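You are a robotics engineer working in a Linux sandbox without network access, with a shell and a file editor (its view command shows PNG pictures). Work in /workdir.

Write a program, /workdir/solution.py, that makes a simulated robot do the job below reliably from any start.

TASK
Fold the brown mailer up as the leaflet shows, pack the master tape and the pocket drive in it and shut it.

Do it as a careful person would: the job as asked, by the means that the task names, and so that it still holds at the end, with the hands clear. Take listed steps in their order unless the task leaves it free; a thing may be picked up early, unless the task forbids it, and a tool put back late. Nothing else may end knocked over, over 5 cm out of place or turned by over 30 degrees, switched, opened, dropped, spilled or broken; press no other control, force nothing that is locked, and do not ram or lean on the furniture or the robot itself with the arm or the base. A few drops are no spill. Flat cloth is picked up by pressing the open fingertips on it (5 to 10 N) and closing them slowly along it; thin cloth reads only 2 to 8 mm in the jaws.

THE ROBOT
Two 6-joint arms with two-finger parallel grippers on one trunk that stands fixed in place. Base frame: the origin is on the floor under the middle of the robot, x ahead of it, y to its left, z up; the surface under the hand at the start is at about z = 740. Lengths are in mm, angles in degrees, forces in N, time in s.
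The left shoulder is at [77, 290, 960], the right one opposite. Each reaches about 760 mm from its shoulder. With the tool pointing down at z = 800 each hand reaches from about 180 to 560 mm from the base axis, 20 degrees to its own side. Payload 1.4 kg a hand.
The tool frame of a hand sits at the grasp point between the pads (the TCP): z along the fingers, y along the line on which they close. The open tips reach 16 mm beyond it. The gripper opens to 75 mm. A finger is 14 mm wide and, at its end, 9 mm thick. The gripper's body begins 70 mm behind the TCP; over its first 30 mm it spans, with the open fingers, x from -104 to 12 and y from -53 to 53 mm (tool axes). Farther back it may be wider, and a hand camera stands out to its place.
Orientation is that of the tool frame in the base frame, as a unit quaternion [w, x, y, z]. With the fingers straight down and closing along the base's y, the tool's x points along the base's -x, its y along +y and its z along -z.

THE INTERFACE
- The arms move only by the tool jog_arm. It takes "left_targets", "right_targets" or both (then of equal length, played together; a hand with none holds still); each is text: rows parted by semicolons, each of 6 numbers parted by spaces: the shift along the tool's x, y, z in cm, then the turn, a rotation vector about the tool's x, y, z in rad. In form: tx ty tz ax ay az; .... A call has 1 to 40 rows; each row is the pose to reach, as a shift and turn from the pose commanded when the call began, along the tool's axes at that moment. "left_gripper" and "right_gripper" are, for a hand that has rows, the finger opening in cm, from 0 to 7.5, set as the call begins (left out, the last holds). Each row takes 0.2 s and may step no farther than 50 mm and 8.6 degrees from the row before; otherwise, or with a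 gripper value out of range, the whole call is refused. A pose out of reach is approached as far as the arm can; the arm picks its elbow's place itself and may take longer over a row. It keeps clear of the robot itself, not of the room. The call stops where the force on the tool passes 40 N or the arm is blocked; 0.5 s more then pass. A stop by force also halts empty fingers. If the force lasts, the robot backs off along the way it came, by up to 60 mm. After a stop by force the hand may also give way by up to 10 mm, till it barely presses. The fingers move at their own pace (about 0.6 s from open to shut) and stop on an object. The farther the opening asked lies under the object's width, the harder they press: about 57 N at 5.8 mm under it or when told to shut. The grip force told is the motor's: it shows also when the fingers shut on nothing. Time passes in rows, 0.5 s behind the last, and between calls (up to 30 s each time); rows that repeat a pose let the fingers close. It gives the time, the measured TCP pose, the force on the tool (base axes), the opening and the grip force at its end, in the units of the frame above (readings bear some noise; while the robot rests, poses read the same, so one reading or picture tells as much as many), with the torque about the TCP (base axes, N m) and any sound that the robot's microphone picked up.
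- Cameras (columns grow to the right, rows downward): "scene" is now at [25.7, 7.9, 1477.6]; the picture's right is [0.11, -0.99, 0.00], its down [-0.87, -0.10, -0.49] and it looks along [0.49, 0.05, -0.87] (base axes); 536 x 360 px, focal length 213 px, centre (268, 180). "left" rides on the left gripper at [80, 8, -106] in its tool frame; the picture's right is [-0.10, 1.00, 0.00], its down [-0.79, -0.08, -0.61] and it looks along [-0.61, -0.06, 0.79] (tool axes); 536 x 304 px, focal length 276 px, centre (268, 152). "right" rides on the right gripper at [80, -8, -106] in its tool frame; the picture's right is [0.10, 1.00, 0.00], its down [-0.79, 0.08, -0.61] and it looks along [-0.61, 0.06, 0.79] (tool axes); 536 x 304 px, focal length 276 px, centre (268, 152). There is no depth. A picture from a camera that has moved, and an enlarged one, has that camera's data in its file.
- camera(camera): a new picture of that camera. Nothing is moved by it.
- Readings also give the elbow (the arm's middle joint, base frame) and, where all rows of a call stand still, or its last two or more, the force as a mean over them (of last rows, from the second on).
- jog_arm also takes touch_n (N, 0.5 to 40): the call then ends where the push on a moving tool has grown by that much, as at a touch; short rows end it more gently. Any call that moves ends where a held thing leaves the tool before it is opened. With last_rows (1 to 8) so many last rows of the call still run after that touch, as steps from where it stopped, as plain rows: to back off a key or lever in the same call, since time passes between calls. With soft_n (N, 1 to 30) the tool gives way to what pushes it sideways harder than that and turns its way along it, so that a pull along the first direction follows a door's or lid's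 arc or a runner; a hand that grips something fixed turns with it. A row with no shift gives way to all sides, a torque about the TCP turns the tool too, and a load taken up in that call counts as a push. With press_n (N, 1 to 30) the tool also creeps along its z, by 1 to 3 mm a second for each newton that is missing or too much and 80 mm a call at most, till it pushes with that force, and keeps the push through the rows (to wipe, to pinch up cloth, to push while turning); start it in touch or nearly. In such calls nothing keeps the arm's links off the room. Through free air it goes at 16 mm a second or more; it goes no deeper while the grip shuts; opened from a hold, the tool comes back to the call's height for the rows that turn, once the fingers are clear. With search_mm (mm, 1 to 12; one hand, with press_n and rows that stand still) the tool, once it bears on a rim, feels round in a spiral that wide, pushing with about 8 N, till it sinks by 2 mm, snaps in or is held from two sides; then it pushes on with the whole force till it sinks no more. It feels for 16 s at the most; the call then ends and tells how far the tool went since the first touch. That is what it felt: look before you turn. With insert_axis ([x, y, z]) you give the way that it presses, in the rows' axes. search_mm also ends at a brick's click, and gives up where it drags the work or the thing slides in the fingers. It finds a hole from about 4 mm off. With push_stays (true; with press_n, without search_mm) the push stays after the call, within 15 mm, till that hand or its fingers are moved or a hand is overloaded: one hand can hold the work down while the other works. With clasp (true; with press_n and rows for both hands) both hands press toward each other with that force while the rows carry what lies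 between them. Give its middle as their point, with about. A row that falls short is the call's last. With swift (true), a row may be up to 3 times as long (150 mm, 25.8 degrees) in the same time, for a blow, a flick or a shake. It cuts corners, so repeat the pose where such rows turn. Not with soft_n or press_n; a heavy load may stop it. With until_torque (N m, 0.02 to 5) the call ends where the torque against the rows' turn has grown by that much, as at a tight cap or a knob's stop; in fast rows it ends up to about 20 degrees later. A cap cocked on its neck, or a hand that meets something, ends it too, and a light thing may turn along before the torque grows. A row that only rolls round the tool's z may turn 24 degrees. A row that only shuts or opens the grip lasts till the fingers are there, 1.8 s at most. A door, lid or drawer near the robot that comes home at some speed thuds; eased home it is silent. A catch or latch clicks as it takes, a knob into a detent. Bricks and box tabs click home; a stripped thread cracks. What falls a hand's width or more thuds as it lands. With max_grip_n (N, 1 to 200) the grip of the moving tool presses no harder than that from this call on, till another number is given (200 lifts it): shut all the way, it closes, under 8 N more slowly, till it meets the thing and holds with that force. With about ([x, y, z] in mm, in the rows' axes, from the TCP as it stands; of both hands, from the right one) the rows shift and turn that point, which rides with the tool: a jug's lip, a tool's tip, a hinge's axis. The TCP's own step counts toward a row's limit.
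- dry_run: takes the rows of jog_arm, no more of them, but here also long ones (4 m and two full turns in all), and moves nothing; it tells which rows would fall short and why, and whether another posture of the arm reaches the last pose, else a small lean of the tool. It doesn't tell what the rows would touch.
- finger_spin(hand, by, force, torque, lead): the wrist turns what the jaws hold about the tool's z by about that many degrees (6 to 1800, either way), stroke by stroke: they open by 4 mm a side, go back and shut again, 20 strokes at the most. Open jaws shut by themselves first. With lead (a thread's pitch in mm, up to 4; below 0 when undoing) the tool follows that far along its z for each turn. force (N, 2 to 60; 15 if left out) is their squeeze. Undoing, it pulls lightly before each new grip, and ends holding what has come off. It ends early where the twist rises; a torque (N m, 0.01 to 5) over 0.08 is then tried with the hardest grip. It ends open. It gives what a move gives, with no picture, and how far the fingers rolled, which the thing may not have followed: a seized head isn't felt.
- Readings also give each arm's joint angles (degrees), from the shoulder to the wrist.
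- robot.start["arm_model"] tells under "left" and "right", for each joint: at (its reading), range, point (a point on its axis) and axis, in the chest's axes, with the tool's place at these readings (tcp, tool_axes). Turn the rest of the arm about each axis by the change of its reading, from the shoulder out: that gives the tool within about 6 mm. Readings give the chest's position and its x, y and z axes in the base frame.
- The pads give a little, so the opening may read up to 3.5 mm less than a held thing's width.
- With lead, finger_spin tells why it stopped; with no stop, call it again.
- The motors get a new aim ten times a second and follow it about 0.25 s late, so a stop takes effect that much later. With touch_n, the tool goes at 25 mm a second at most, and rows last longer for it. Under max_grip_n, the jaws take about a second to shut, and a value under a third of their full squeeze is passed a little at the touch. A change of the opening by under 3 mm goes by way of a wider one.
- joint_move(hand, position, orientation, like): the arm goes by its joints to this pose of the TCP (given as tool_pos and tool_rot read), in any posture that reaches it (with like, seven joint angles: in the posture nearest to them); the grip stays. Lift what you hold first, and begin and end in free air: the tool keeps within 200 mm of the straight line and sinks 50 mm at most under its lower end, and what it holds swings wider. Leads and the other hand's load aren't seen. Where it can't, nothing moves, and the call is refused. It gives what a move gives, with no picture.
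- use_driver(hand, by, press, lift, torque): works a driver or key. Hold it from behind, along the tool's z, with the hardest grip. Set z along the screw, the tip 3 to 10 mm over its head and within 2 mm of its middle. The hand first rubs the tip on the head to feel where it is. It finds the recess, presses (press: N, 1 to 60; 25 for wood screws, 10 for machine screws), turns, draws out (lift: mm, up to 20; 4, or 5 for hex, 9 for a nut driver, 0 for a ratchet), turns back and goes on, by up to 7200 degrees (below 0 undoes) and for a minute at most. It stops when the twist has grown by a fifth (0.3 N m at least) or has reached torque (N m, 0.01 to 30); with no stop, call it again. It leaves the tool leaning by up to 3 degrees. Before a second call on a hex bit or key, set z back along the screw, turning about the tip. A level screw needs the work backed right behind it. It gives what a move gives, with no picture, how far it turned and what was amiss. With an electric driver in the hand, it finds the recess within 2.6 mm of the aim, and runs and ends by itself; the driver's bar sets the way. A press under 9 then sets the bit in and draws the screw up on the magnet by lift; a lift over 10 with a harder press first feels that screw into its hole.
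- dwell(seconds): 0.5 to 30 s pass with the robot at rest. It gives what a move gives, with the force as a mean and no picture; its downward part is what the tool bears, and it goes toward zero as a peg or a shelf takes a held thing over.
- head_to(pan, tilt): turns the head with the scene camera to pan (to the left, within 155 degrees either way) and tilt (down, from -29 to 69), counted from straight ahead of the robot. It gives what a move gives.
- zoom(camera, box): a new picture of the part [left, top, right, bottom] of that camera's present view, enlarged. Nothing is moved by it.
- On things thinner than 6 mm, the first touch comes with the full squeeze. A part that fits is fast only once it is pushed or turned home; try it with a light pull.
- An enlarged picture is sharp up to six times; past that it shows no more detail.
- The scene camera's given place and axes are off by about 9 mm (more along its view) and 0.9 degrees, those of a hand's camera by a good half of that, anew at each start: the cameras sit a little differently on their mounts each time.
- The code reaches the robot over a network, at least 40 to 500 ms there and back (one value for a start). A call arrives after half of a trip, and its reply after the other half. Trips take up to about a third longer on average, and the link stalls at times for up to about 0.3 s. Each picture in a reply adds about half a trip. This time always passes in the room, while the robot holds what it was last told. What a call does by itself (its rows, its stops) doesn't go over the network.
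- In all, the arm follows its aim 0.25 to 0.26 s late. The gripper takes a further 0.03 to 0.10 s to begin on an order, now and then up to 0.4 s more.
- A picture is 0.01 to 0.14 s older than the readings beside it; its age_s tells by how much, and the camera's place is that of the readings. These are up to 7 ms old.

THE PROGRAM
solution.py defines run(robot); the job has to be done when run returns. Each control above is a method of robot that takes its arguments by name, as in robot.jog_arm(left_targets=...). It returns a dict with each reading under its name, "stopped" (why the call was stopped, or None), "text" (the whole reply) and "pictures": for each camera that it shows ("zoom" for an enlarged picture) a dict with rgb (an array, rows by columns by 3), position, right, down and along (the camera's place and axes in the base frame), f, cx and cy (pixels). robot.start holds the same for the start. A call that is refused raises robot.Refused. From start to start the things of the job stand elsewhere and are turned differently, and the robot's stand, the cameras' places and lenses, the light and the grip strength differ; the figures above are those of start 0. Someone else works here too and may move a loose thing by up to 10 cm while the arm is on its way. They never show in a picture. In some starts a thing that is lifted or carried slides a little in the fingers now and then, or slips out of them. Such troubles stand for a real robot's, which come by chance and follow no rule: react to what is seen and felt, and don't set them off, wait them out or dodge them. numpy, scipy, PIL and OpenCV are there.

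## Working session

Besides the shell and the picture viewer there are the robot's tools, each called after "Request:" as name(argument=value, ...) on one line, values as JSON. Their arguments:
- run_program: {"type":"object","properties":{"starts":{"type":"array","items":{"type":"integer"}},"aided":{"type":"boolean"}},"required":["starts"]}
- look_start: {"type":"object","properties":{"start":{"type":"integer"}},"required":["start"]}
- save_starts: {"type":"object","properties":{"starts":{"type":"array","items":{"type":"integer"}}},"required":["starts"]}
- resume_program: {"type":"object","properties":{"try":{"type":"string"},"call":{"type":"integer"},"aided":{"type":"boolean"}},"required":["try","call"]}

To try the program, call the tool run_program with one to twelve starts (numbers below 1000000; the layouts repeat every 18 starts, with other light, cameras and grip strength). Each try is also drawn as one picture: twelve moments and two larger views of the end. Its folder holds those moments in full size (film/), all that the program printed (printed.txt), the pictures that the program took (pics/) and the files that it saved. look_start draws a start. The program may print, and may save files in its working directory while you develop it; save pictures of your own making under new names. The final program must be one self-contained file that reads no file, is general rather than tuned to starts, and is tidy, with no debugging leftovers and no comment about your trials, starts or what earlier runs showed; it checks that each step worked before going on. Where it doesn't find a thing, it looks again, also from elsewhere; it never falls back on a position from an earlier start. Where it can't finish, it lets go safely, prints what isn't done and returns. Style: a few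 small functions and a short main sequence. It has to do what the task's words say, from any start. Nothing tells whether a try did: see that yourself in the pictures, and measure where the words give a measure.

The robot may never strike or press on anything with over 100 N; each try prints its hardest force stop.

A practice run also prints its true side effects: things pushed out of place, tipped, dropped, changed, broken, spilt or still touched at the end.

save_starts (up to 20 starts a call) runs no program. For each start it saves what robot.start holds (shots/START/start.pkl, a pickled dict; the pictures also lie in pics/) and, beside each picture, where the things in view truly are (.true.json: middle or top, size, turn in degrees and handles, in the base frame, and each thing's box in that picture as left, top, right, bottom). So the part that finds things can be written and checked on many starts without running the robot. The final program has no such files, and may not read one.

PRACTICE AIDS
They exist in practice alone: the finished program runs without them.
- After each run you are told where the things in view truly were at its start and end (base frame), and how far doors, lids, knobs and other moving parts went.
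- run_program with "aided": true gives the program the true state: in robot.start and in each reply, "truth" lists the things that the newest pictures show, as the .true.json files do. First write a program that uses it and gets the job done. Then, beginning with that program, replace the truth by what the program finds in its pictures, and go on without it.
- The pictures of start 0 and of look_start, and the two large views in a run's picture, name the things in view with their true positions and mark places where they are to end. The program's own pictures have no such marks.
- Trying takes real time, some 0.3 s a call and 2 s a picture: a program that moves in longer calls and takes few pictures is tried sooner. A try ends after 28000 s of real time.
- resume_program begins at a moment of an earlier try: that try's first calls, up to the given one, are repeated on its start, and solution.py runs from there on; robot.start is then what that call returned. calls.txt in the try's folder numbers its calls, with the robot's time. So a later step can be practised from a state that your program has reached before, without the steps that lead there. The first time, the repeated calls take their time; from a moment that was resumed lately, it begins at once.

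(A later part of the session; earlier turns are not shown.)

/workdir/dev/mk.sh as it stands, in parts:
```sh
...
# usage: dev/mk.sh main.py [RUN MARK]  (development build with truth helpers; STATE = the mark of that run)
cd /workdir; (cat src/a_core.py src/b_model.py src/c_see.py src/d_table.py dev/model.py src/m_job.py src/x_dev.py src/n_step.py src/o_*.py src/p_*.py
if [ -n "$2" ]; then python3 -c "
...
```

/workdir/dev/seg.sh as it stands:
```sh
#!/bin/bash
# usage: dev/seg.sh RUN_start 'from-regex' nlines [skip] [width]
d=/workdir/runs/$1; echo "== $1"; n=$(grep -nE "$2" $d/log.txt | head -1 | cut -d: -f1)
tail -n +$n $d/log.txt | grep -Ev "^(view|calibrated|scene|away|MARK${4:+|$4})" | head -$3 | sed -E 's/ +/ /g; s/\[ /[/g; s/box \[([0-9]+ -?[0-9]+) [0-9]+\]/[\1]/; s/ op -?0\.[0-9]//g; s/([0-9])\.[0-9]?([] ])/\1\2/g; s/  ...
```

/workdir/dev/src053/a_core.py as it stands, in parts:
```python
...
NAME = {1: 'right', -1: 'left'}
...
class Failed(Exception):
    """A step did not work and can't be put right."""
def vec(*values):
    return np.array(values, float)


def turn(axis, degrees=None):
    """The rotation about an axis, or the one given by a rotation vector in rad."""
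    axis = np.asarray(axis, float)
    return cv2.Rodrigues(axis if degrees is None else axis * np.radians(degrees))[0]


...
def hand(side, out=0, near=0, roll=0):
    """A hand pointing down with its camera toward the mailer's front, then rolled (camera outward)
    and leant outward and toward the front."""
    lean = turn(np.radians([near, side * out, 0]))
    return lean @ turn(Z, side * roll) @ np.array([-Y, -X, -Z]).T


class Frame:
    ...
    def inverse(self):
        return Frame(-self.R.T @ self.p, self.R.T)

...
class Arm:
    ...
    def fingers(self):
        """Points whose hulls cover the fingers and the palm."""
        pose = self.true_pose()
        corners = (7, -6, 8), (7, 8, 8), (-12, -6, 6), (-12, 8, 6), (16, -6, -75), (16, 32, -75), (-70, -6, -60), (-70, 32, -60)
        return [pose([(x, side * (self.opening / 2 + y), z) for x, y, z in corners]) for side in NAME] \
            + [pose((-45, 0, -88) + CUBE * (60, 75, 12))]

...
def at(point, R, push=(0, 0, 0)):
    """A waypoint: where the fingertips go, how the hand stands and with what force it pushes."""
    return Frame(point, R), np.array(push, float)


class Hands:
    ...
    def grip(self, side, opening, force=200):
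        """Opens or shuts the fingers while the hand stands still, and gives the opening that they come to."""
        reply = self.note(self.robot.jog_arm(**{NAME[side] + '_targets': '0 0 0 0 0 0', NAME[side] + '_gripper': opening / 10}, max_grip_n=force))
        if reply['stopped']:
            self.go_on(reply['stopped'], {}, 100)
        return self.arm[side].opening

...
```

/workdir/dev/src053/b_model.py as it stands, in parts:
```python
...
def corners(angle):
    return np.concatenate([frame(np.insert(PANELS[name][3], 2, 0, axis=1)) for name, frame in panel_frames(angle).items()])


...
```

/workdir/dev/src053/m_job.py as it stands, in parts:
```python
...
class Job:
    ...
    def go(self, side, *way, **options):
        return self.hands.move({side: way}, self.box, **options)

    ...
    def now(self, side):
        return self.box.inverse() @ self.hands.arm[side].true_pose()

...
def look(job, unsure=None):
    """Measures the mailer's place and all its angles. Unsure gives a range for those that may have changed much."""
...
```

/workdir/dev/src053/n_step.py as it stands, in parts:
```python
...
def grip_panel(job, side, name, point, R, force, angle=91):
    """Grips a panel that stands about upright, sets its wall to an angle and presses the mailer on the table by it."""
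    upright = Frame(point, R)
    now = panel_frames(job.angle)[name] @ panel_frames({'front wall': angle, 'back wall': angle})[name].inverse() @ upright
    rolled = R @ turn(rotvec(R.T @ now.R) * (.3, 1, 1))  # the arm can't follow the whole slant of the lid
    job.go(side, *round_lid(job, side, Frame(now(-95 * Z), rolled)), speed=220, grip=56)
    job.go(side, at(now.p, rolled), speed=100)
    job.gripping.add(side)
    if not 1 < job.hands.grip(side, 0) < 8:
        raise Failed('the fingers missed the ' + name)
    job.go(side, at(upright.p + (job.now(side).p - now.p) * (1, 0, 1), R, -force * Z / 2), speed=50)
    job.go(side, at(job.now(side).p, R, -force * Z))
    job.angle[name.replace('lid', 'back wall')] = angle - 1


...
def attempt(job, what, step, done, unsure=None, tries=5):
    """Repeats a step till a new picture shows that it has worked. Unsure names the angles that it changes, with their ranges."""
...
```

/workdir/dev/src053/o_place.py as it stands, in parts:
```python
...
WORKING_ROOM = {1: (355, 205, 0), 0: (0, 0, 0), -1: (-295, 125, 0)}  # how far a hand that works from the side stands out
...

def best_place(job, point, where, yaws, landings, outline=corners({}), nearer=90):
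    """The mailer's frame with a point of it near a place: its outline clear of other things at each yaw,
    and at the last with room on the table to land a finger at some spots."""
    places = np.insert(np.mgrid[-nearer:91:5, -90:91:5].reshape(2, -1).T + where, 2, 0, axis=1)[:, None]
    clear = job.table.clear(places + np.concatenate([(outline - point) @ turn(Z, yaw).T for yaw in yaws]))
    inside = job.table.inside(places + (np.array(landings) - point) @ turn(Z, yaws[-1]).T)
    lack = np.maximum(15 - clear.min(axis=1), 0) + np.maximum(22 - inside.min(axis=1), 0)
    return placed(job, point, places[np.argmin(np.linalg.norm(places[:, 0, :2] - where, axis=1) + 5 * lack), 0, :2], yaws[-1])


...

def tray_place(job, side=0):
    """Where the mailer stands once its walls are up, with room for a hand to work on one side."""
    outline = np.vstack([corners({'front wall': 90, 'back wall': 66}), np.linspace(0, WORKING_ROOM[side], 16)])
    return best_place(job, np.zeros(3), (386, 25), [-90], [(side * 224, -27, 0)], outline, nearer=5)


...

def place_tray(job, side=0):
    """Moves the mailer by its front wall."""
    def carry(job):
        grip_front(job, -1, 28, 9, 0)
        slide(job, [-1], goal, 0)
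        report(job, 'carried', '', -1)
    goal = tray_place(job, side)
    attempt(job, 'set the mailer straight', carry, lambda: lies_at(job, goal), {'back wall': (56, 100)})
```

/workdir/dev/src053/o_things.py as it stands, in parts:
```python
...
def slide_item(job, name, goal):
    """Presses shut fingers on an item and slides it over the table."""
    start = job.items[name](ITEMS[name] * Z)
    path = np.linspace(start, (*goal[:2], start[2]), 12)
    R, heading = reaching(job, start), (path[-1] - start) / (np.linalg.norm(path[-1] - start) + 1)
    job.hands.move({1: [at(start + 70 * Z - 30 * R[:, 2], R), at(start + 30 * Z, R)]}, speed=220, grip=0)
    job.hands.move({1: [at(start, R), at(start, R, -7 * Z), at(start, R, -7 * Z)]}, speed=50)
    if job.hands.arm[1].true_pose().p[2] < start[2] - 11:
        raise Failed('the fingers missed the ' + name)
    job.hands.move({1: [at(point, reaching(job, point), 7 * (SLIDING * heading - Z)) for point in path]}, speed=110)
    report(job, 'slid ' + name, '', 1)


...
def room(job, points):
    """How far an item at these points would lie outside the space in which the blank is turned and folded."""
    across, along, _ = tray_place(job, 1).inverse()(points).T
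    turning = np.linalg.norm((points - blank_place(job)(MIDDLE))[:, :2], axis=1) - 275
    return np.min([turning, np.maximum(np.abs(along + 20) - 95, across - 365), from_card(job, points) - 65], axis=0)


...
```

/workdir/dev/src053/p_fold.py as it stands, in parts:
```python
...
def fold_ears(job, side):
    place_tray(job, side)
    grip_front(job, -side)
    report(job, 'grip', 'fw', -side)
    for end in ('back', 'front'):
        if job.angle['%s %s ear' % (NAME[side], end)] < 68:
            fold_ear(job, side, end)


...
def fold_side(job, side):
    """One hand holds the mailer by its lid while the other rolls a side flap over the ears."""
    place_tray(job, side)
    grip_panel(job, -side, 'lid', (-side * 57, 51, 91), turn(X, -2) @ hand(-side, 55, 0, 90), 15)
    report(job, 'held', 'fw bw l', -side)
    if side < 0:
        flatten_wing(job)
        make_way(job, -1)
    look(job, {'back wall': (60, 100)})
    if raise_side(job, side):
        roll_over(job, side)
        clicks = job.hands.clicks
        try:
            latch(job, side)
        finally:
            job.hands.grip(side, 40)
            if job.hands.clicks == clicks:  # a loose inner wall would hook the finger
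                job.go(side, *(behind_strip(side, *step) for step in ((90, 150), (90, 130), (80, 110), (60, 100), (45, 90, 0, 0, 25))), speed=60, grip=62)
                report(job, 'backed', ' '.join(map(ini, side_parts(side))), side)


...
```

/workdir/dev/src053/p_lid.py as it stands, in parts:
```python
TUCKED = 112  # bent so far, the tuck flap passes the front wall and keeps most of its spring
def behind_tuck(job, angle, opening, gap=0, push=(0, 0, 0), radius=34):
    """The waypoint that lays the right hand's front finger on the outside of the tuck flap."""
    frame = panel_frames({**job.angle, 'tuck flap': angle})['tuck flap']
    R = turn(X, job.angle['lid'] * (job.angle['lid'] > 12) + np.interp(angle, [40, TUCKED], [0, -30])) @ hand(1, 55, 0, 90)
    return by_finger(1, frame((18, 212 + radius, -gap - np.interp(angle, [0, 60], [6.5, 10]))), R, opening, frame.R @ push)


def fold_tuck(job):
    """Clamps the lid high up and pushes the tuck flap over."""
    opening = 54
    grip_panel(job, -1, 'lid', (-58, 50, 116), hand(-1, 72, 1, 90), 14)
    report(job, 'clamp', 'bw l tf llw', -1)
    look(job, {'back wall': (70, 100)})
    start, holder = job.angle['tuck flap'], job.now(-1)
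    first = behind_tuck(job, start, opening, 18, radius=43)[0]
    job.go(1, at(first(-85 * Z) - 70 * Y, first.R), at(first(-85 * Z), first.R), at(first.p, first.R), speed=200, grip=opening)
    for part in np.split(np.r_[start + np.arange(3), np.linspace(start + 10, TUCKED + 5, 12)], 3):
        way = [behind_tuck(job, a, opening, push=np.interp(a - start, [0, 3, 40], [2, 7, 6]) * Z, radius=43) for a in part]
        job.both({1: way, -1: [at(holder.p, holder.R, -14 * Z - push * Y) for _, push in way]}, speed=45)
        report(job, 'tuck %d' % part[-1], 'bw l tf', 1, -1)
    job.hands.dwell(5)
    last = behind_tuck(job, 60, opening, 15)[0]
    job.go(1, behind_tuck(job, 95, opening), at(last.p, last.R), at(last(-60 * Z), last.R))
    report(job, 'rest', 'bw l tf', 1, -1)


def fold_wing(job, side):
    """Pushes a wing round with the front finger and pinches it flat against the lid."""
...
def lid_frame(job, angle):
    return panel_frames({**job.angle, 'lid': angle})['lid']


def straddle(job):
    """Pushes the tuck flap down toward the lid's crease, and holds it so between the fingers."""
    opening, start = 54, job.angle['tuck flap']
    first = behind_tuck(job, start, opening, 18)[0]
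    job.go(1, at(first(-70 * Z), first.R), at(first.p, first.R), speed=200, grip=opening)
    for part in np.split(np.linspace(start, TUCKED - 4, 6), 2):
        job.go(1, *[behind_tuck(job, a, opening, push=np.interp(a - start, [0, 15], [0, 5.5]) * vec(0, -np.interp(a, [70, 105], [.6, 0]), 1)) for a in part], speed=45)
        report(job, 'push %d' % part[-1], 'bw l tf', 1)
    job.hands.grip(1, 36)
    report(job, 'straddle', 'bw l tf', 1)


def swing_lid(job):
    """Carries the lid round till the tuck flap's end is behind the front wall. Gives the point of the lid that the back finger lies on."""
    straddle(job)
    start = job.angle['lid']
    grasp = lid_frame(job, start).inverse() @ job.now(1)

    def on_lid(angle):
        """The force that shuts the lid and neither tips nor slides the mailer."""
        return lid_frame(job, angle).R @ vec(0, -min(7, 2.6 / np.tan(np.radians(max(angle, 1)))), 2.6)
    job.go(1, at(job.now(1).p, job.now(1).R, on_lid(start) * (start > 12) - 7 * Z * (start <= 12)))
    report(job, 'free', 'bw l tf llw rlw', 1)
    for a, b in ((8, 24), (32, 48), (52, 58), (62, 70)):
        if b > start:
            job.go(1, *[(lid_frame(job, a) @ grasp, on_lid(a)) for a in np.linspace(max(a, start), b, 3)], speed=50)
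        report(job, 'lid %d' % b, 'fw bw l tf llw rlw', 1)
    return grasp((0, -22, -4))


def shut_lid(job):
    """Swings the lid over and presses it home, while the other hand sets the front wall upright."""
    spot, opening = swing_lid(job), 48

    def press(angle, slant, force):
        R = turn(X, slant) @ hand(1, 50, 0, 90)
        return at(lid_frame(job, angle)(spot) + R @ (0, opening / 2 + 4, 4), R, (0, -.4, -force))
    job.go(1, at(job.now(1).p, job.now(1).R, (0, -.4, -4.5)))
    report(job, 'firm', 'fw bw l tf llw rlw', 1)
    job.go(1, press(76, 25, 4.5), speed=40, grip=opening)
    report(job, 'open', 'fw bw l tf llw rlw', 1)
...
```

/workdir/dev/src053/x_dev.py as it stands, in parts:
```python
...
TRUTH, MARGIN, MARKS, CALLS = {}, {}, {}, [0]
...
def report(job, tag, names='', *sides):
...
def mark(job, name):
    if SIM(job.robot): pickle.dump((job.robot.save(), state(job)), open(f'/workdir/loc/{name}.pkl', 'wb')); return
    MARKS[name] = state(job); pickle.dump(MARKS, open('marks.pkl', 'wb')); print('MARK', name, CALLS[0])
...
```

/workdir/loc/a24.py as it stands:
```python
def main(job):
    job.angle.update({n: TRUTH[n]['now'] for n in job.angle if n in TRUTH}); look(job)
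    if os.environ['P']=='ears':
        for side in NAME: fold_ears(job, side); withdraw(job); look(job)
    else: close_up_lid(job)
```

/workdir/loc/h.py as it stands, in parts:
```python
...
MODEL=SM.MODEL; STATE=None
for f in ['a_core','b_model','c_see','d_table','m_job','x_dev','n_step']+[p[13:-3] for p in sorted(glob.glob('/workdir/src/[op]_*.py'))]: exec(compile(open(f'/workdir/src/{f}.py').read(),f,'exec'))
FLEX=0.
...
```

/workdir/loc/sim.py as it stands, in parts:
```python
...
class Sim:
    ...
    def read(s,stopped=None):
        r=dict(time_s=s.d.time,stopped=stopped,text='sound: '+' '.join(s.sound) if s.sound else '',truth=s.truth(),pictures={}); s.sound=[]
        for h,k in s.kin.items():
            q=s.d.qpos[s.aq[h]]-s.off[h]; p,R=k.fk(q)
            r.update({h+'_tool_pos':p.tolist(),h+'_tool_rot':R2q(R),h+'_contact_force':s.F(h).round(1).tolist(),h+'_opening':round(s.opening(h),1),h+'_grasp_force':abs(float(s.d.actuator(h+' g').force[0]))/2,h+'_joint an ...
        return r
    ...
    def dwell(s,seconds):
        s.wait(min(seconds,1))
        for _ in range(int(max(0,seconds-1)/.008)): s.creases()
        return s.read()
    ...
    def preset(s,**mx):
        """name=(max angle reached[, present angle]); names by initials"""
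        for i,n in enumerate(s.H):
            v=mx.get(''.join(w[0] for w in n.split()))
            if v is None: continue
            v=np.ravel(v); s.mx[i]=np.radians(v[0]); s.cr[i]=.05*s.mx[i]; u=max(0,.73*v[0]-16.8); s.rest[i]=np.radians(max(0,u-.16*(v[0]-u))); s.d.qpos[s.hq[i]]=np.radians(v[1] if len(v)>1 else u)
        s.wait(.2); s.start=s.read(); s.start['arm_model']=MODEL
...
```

```bash
cd /workdir && python3 - <<'E'
def sub(p, a, b):
    s=open(p).read(); assert s.count(a)==1, (p, a, s.count(a)); open(p,'w').write(s.replace(a,b))
sub('src/n_step.py', "speed=220, grip=56)", "speed=220, grip=75 if name == 'lid' else 56)")
# tray place
sub('src/o_place.py', '''def best_place(job, point, where, yaws, landings, outline=corners({}), nearer=90):''', '''def best_place(job, point, where, yaws, landings, outline=corners({}), ahead=slice(-90, 91, 5)):''')
sub('src/o_place.py', "np.mgrid[-nearer:91:5, -90:91:5]", "np.mgrid[ahead, -90:91:5]")
sub('src/o_place.py', '''def tray_place(job, side=0):
    """Where the mailer stands once its walls are up, with room for a hand to work on one side."""
    outline = np.vstack([corners({'front wall': 90, 'back wall': 66}), np.linspace(0, WORKING_ROOM[side], 16)])
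    return best_place(job, np.zeros(3), (386, 25), [-90], [(side * 224, -27, 0)], outline, nearer=5)
''', '''def tray_place(job, side=0, flap=0):
    """Where the mailer stands once its walls are up: with room for a hand on one side and, if need be, table beyond a side flap's end."""
    outline = np.vstack([corners({'front wall': 90, 'back wall': 66}), np.linspace(0, WORKING_ROOM[side], 16)])
    places = [best_place(job, np.zeros(3), (386, 25), [yaw], [(flap * 224, -27, 0)], outline, slice(-5, 31, 5)) for yaw in (-90, 14 * flap - 90)]
    return places[int(places[0].p[0] > 405)]
''')
sub('src/o_place.py', "def place_tray(job, side=0):", "def place_tray(job, side=0, flap=0):")
sub('src/o_place.py', "goal = tray_place(job, side)", "goal = tray_place(job, side, flap)")
sub('src/o_things.py', "tray_place(job, 1).inverse()", "tray_place(job, 1, 1).inverse()")
sub('src/p_fold.py', '''    place_tray(job, side)
    grip_panel(job, -side, 'lid\'''', '''    place_tray(job, side, side)
    grip_panel(job, -side, 'lid\'''')
sub('src/p_fold.py', '''    look(job, {'back wall': (60, 100)})
    if raise_side''', '''    look(job, {'back wall': (60, 100)})
    if job.angle['back wall'] < 78:
        raise Failed('the back wall is not upright')
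    if raise_side''')
sub('src/o_things.py', "[at(start, R), at(start, R, -7 * Z), at(start, R, -7 * Z)]", "[at(start - 2 * Z, R, -force * Z) for force in (0, 1, 2, 4, 7, 7)]")
s=open('src/p_lid.py').read()
s=s[:s.index('def straddle')]+'''def straddle(job):
    """Pushes the tuck flap down toward the lid's crease, and holds it so between the fingers."""
    opening, first = 54, behind_tuck(job, 58, 54, 18)[0]
    job.go(1, at(first(-70 * Z), first.R), at(first.p, first.R), speed=200, grip=opening)
    job.gripping.add(1)
    for part in np.split(np.linspace(58, TUCKED - 4, 6), 2):
        job.go(1, *[behind_tuck(job, a, opening, push=np.interp(a, [54, 100], [0, 5.5]) * vec(0, -np.interp(a, [70, 105], [.6, 0]), 1)) for a in part], speed=45)
        report(job, 'push %d' % part[-1], 'bw l tf', 1)
    job.hands.grip(1, 36)
    report(job, 'straddle', 'bw l tf', 1)
    look(job, {'lid': job.angle['lid'] + vec(-4, 24), 'tuck flap': (52, 120)})
    if job.angle['tuck flap'] < 96:
        raise Failed('the tuck flap slipped from the fingers')


def swing_lid(job):
    """Carries the lid round till the tuck flap's end is behind the front wall. Gives the point of the lid that the back finger lies on."""
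    start = job.angle['lid']
    grasp = lid_frame(job, start).inverse() @ job.now(1)

    def on_lid(angle):
        """The force that shuts the lid and neither tips nor slides the mailer."""
        return lid_frame(job, angle).R @ vec(0, -min(7, 2.6 / np.tan(np.radians(max(angle, 1)))), 2.6)
    job.go(1, at(job.now(1).p, job.now(1).R, on_lid(start) * (start > 12) - 7 * Z * (start <= 12)))
    report(job, 'free', 'bw l tf llw rlw', 1)
    for a, b in ((8, 24), (32, 48), (52, 58), (62, 70)):
        if b > start:
            job.go(1, *[(lid_frame(job, a) @ grasp, on_lid(a)) for a in np.linspace(max(a, start), b, 3)], speed=50)
        report(job, 'lid %d' % b, 'fw bw l tf llw rlw', 1)
    return grasp((0, -22, -4))


def tuck_in(job):
    """Swings the lid over, lets the tuck flap go behind the front wall and pushes the lid down."""
    straddle(job)
    spot, opening = swing_lid(job), 48

    def press(angle, slant, force):
        R = turn(X, slant) @ hand(1, 50, 0, 90)
        return at(lid_frame(job, angle)(spot) + R @ (0, opening / 2 + 4, 4), R, (0, -.4, -force))
    job.go(1, at(job.now(1).p, job.now(1).R, (0, -.4, -4.5)))
    report(job, 'firm', 'fw bw l tf llw rlw', 1)
    job.gripping.remove(1)
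    job.go(1, press(76, 25, 4.5), speed=40, grip=opening)
    report(job, 'open', 'fw bw l tf llw rlw', 1)
    job.go(1, press(80, 10, 4.5), press(86, -3, 6), press(92, -10, 11), speed=40)
    job.hands.dwell(6)
    report(job, 'home', 'fw bw l tf llw rlw', 1)
    job.go(1, at(job.now(1).p, job.now(1).R), at(job.now(1).p + 70 * Z, job.now(1).R), speed=40)
    job.angle.update({'back wall': 91, 'tuck flap': 88})
    report(job, 'tucked', 'fw bw l tf llw rlw', 1)


def press_home(job):
    """Presses the lid down while the other hand sets the front wall upright, so that it holds the tuck flap fast."""
    top, front = hand(1, 45, 0, 90), hand(-1, 45, 20, 90)
    job.go(1, at((40, -22, 140), top), at((4, -22, 88), top), speed=200, grip=0)
    job.go(1, *[at((4, -22, 64), top, -force * Z) for force in (0, 3, 7, 12)], speed=40)
    job.go(-1, at((-50, -100, 90), front), at((-6, -78, 42), front), speed=200, grip=0)
    job.go(-1, at((-6, -63, 42), front, 4 * Y), speed=40)
    job.hands.dwell(8)
    report(job, 'upright', 'fw bw l tf llw rlw', 1, -1)
    job.go(-1, at((-6, -80, 42), front), at((-50, -100, 90), front))
    job.go(1, at(job.now(1).p, top), at(job.now(1).p + 70 * Z, top), speed=40)
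    report(job, 'shut', 'fw bw l tf llw rlw', 1)


def close_up_lid(job):
    place_tray(job)
    attempt(job, 'fold the tuck flap', fold_tuck, lambda: job.angle['tuck flap'] > 20, {'tuck flap': (-20, 80)}, 3)
    job.angle['tuck flap'] = 62  # seen almost edge on, it can't be measured well
    mark(job, 'tuck')
    for side in NAME:
        wing = NAME[side] + ' lid wing'
        attempt(job, 'fold the ' + wing, lambda job: fold_wing(job, side), lambda: job.angle[wing] > 84, {wing: (0, 120)}, 4)
    mark(job, 'wings')
    place_tray(job)
    shut(job)


def shut(job):
    attempt(job, 'tuck the lid in', tuck_in, lambda: job.angle['lid'] > 72, {'lid': (0, 96)})
    attempt(job, 'press the lid home', press_home, lambda: job.angle['back wall'] + job.angle['lid'] > 179 and job.angle['front wall'] > 85,
            {'lid': (72, 96), 'front wall': (78, 94)}, 3)
'''
s=s.replace("np.linspace(start + 10, TUCKED + 5, 12)","np.linspace(start + 10, TUCKED + 2, 12)")
s=s.replace('''    report(job, 'clamp', 'bw l tf llw', -1)
''','''    report(job, 'clamp', 'bw l tf llw', -1)
    holder = job.now(-1)
    job.go(-1, *[at(holder.p - 5 * Y, holder.R, (0, -force, -14)) for force in (2, 4, 4, 0)])  # a back wall that leans out would tip the mailer
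    report(job, 'clamp', 'bw l tf llw', -1)
''')
open('src/p_lid.py','w').write(s)
E
cat > loc/a5.py <<'E'
def main(job):
    if 'S' in os.environ: job.robot.preset(**eval('dict(%s)' % os.environ['S'])); job.hands.dwell(1)
    job.angle.update({n: TRUTH[n]['now'] for n in job.angle if n in TRUTH})
    look(job)
    shut(job)
E
cat > /tmp/l.sh <<'E'
l() { python3 loc/t2.py $1 2>&1 | grep -v '^look\|^saw' | sed -E 's/ +/ /g; s/ (R|L) \[[^]]*\] F \[[^]]*\] op -?[0-9.]+//g; s/ [LR]\.f\|[a-z]+//g; s/ NEAR$//; s/ #[0-9]+ t=[0-9]+ box//' | cut -c1-220; }
lf() { python3 loc/t2.py $1 2>&1 | grep -v '^look\|^saw' | sed -E 's/ +/ /g; s/ NEAR$//; s/ #[0-9]+ t=[0-9]+ box//; s/([0-9])\.[0-9]?([] ])/\1\2/g' | cut -c1-220; }
E
. /tmp/l.sh; (P=lid M=packed lf loc/a24.py | grep -v '^wing\|^pinch\|^held\|^rest' > /tmp/o1) & (M=tray python3 loc/t2.py /tmp/tp2.py > /tmp/o2 2>&1); wait; cat /tmp/o1; grep -n 'def preset' -A12 loc/sim.py | cut -c1-220
```

```text
clamp [382 19 742] -89/0 bw=87 l=4 tf=-0 llw=-0 L [-61 53 117] F [ 0 -0 -14] op 2 NEAR L.f|l L.f|llw
clamp [381 19 742] -89/0 bw=90 l=1 tf=0 llw=0 L [-61 49 117] F [ 0 0 -14 ] op 2 NEAR L.f|l L.f|llw
tuck 19 [380 20 742] -89/0 bw=86 l=6 tf=25 R [ 17 71 195] F [ 0 -5 -1] op 53 L [-60 53 116] F [ -0 5 -13] op 2 LIMIT {'trail left': 14.6} NEAR L.f|l L.f|llw R.f|tf
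tuck 66 [380 20 742] -90/0 bw=89 l=3 tf=70 R [ 18 53 173] F [ 0 -3 -3] op 53 L [-60 50 116] F [ -0 2 -13] op 2 LIMIT {'trail left': 13.9} NEAR L.f|l L.f|llw R.f|tf
tuck 114 [380 20 742] -89/0 bw=91 l=0 tf=118 R [ 16 47 141] F [-1 0 -6] op 54 L [-60 49 116] F [ -0 -2 -13] op 2 NEAR L.f|l L.f|llw R.f|tf
push 78 [386 22 742] -89/0 bw=85 l=2 tf=81 R [ 18 66 166] F [-0 -0 -2] op 54 NEAR R.f|fw R.f|riw R.f|rwt R.f|tf
push 108 [386 22 742] -89/0 bw=86 l=5 tf=108 R [ 18 57 148] F [-1 0 -5] op 54 NEAR R.f|tf
straddle [386 22 742] -88/0 bw=85 l=4 tf=114 R [ 18 54 150] F [-1 1 -6] op 36 NEAR R.f|tf
free [386 22 742] -88/0 bw=85 l=4 tf=114 llw=96 rlw=91 R [ 18 54 150] F [ 0 0 -7] op 36 NEAR R.f|tf
lid 24 [387 20 742] -88/0 fw=86 bw=91 l=28 tf=107 llw=96 rlw=91 R [ 20 3 133] F [ 0 2 -5] op 36 NEAR R.f|l R.f|tf
lid 48 [388 20 742] -88/0 fw=86 bw=91 l=51 tf=100 llw=96 rlw=91 R [ 21 -23 111] F [-0 2 -3] op 36 NEAR R.f|l R.f|tf
lid 58 [389 20 742] -88/0 fw=85 bw=91 l=59 tf=96 llw=96 rlw=91 R [ 20 -30 100] F [-1 2 -3] op 36 NEAR R.f|l R.f|tf
lid 70 [393 21 742] -88/0 fw=89 bw=91 l=71 tf=87 llw=96 rlw=91 R [ 20 -36 84] F [-1 2 -3 ] op 36 NEAR R.f|l R.f|tf
firm [391 18 742] -87/0 fw=88 bw=91 l=77 tf=76 llw=96 rlw=91 R [ 24 -41 76] F [ 0 -0 -3] op 36 NEAR R.f|l R.f|tf
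open [390 17 742] -86/0 fw=88 bw=91 l=79 tf=68 llw=96 rlw=91 R [ 26 -47 74 ] F [ 2 -1 -0] op 48 NEAR R.f|l
home [390 17 742] -86/0 fw=91 bw=91 l=86 tf=57 llw=96 rlw=91 R [ 25 -47 77] F [-0 -1 -8] op 47 NEAR R.f|l
tucked [386 18 742] -88/0 fw=89 bw=91 l=48 tf=56 llw=96 rlw=91 R [ 26 -48 142] F [ 1 -0 1] op 48 NEAR R.f|l R.f|tf
push 78 [388 18 742] -87/0 bw=84 l=52 tf=73 R [ 16 -17 140] F [-1 1 -2] op 54 NEAR R.f|l R.f|tf
push 108 [417 20 742] -83/0 bw=84 l=58 tf=75 R [ 20 9 122] F [-0 1 -1] op 54 NEAR R.f|tf
straddle [423 21 742] -82/0 bw=84 l=57 tf=74 R [ 20 8 121] F [-0 1 -1] op 36 NEAR R.f|l R.f|tf
FAILED the tuck flap slipped from the fingers [423 21 742] -82/0 R [ 18 -30 121] F [-0 1 -1] op 36 L [-263 -75 187] F [-0 0 1] op 52.0
push 78 [428 22 742] -81/0 bw=84 l=49 tf=73 R [ 16 -10 145] F [-0 1 -1] op 54 NEAR R.f|l R.f|tf
push 108 [455 27 742] -77/0 bw=84 l=57 tf=74 R [ 20 14 126] F [ 0 0 -1] op 54 NEAR R.f|tf
straddle [461 28 742] -76/0 bw=84 l=56 tf=74 R [ 21 13 124] F [ 0 1 -1] op 36 NEAR R.f|tf
FAILED the tuck flap slipped from the fingers [461 28 742] -76/0 R [ 20 -27 124] F [ 0 1 -1] op 36 L [-272 -85 187] F [-0 0 1] op 52.0
push 78 [466 31 742] -76/0 bw=84 l=50 tf=72 R [ 15 -9 146 ] F [ 0 0 -1] op 54 NEAR R.f|tf
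push 108 [492 37 742] -71/0 bw=84 l=58 tf=75 R [ 20 14 126 ] F [ 0 0 -1] op 54 NEAR R.f|tf
straddle [498 39 742] -70/0 bw=84 l=57 tf=74 R [ 20 12 124 ] F [ 0 1 -1 ] op 36 NEAR R.f|tf
FAILED the tuck flap slipped from the fingers [498 39 742] -70/0 R [ 19 -26 124 ] F [ 0 1 -1 ] op 36 L [-281 -98 187] F [-0 0 1] op 52.0
push 78 [502 41 742] -70/0 bw=84 l=50 tf=73 R [ 18 -8 145] F [-0 1 -1] op 54 NEAR R.f|tf
push 108 [527 53 742] -66/0 bw=84 l=59 tf=74 R [ 19 13 124] F [ 0 0 -1] op 54 NEAR R.f|tf
straddle [532 55 742] -65/0 bw=84 l=58 tf=74 R [ 20 12 123] F [ 0 0 -1 ] op 36 NEAR R.f|tf
FAILED the tuck flap slipped from the fingers [532 55 742] -65/0 R [ 21 -27 123] F [ 0 0 -1] op 36 L [-288 -110 188] F [-0 0 1] op 52.0
GAVE UP Failed could not tuck the lid in
191:    def preset(s,**mx):
192-        """name=(max angle reached[, present angle]); names by initials"""
193-        for i,n in enumerate(s.H):
194-            v=mx.get(''.join(w[0] for w in n.split()))
195-            if v is None: continue
196-            v=np.ravel(v); s.mx[i]=np.radians(v[0]); s.cr[i]=.05*s.mx[i]; u=max(0,.73*v[0]-16.8); s.rest[i]=np.radians(max(0,u-.16*(v[0]-u))); s.d.qpos[s.hq[i]]=np.radians(v[1] if len(v)>1 else u)
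197-        s.wait(.2); s.start=s.read(); s.start['arm_model']=MODEL
198-    def render(s,az,el,at=(0,0,50),span=380,W=400,Hh=300):
199-        """az 0: seen from the box's front"""
200-        o,B=s.box(); yaw=np.arctan2(B[1,0],B[0,0]); B=rot((0,0,1),yaw); a,e=np.radians([az,el])
201-        f=B@[-np.sin(a)*np.cos(e),np.cos(a)*np.cos(e),-np.sin(e)]; r=B@[np.cos(a),np.sin(a),0]; dn=np.cross(f,r); c=o+B@at; k=W/span
202-        im=np.full((Hh,W,3),(200,215,205),np.uint8); zb=np.full((Hh,W),1e9,'f'); ids=np.zeros((Hh,W),np.int32); n=0; light=np.array([-.3,.45,.85])
203-        for name,V in s.meshes.items():
```

```bash
cd /workdir && sed -i "s#/workdir/src/{f}.py#{SRC}/{f}.py#; s#^for f in \['a_core'#SRC=os.environ.get('SRC','/workdir/src')\nfor f in ['a_core'#" loc/h.py && . /tmp/l.sh; (SRC=/workdir/dev/src053 P=lid M=packed lf loc/a24.py | grep -v '^wing\|^pinch\|^held\|^rest' | cut -c1-130 > /tmp/o1); cat /tmp/o1; for s in 24 28; do dev/seg.sh 053_start$s '^push 108' 7 '  TEXT|STOPPED' 130; done
```

```text
clamp [382 18 742] -89/0 bw=87 l=4 tf=-0 llw=0 L [-60 52 117] F [ 0 -0 -14] op 2 NEAR L.f|l L.f|llw
tuck 19 [381 19 742] -90/0 bw=84 l=8 tf=26 R [ 17 74 195] F [-0 -5 -1] op 53 L [-60 55 117 ] F [ -0 5 -13] op 2 LIMIT {'trail left
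tuck 68 [381 19 742] -90/0 bw=86 l=6 tf=71 R [ 17 56 173] F [ 0 -3 -4 ] op 53 L [-60 54 116] F [ -0 2 -13] op 2 LIMIT {'trail left
tuck 117 [378 20 742] -89/0 bw=85 l=5 tf=123 R [ 16 47 136] F [-0 0 -5] op 54 L [-62 52 116] F [ 1 -2 -14] op 2 NEAR L.f|l L.f|llw
push 85 [383 21 742] -88/0 bw=84 l=2 tf=98 R [ 18 64 157] F [-0 0 -4] op 54 NEAR R.f|fw R.f|riw R.f|rwt R.f|tf
push 108 [383 21 742] -88/0 bw=85 l=5 tf=112 R [ 18 58 145] F [-1 0 -5] op 54 NEAR R.f|tf
straddle [383 22 742] -88/0 bw=84 l=4 tf=118 R [ 18 55 147] F [-1 1 -5] op 36 NEAR R.f|tf
free [383 22 742] -88/0 bw=84 l=4 tf=118 llw=95 rlw=90 R [ 18 55 147] F [-0 0 -7] op 36 NEAR R.f|l R.f|tf
lid 24 [383 20 742] -88/0 fw=86 bw=91 l=28 tf=116 llw=95 rlw=90 R [ 19 2 128] F [ 0 1 -5 ] op 36 NEAR R.f|l R.f|tf
lid 48 [384 19 742] -88/0 fw=86 bw=91 l=51 tf=112 llw=95 rlw=90 R [ 20 -20 106] F [ 0 1 -2] op 36 NEAR R.f|l R.f|tf
lid 58 [385 20 742] -88/0 fw=86 bw=91 l=59 tf=109 llw=95 rlw=90 R [ 21 -26 96] F [-1 2 -3] op 36 NEAR R.f|l R.f|tf
lid 70 [390 20 742] -87/0 fw=84 bw=91 l=70 tf=102 llw=95 rlw=90 R [ 20 -30 82 ] F [-1 2 -2] op 36 NEAR R.f|fw R.f|l R.f|tf
firm [391 21 742] -87/0 fw=84 bw=91 l=70 tf=100 llw=95 rlw=90 R [ 20 -30 82] F [ 0 -0 -4] op 36 NEAR R.f|fw R.f|l R.f|tf
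open [388 20 742] -87/0 fw=84 bw=90 l=66 tf=100 llw=95 rlw=90 R [ 21 -29 85] F [ 2 -3 -1] op 48 NEAR R.f|fw R.f|l R.f|tf
let go [387 20 742] -87/0 fw=84 bw=91 l=69 tf=100 llw=95 rlw=90 R [ 21 -34 87 ] F [ 0 -2 -2] op 48 NEAR R.f|l
home [381 15 742] -88/0 fw=84 bw=91 l=92 tf=88 llw=95 rlw=90 R [ 26 -44 70 ] F [ 0 -2 -6] op 48 NEAR R.f|l
upright [384 14 742] -90/0 fw=90 bw=90 l=93 tf=87 llw=95 rlw=90 R [ 27 -41 70] F [ 0 -2 -7] op 48 L [-44 -59 52] F [ 2 4 -4] op -0
shut [383 14 742] -90/0 fw=89 bw=91 l=92 tf=88 llw=95 rlw=90 R [ 19 -48 148] F [ 1 -0 1] op 48 NEAR L.f|fw L.f|tf R.f|l
DONE
== 053_start24
push 108 #353 [387 25] -88/0 bw=83 l=8 tf=116 R [19 67 143] F [-0 0 -4] op 54.2
straddle #354 [387 25] -88/0 bw=82 l=5 tf=116 R [18 63 147] F [-0 -0 -5] op 36.4
free #355 [387 25] -88/0 bw=82 l=7 tf=116 llw=99 rlw=99 R [18 59 146] F [0 0 -6] op 36.4
lid 24 #356 [387 25] -88/0 fw=85 bw=89 l=28 tf=116 llw=99 rlw=99 R [21 6 125] F [1 1 -3] op 36.3
lid 48 #357 [387 25] -88/0 fw=85 bw=91 l=42 tf=116 llw=99 rlw=99 R [20 -14 111] F [0 0 -2] op 36.2
lid 58 #358 [387 25] -88/0 fw=85 bw=91 l=51 tf=115 llw=99 rlw=99 R [21 -22 99] F [-0 1 -2] op 36.2
lid 70 #359 [387 25] -88/0 fw=85 bw=91 l=62 tf=114 llw=99 rlw=99 R [20 -30 84] F [-1 1 -3 ] op 36.3
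== 053_start28
push 108 #346 [404 14] -88/0 bw=83 l=6 tf=116 R [20 63 141] F [-1 0 -4] op 53.5
straddle #347 [404 15] -88/0 bw=83 l=5 tf=116 R [19 59 145] F [-1 1 -5] op 36.0
free #348 [404 15] -88/0 bw=83 l=8 tf=116 llw=99 rlw=99 R [21 54 143] F [0 0 -6] op 36.0
lid 24 #349 [404 15] -88/0 fw=85 bw=91 l=31 tf=116 llw=99 rlw=99 R [22 3 123] F [0 1 -4 ] op 36.0
lid 48 #350 [404 15] -88/0 fw=85 bw=91 l=48 tf=116 llw=99 rlw=99 R [22 -18 106] F [0 1 -2] op 36.0
lid 58 #351 [404 15] -88/0 fw=85 bw=91 l=58 tf=115 llw=99 rlw=99 R [23 -25 94] F [-0 1 -2] op 36.0
lid 70 #352 [404 15] -88/0 fw=85 bw=91 l=70 tf=114 llw=99 rlw=99 R [23 -31 79] F [-1 2 -3 ] op 36.1
```

```bash
cd /workdir; ls; wc -l src/*
```

```text
dev
loc
pics
runs
shots
solution.py
src
start0
  280 src/a_core.py
   96 src/b_model.py
  160 src/c_see.py
  109 src/d_table.py
  263 src/m_job.py
   62 src/n_step.py
   90 src/o_place.py
  200 src/o_things.py
  266 src/p_fold.py
  149 src/p_lid.py
  115 src/x_dev.py
 1790 total
```

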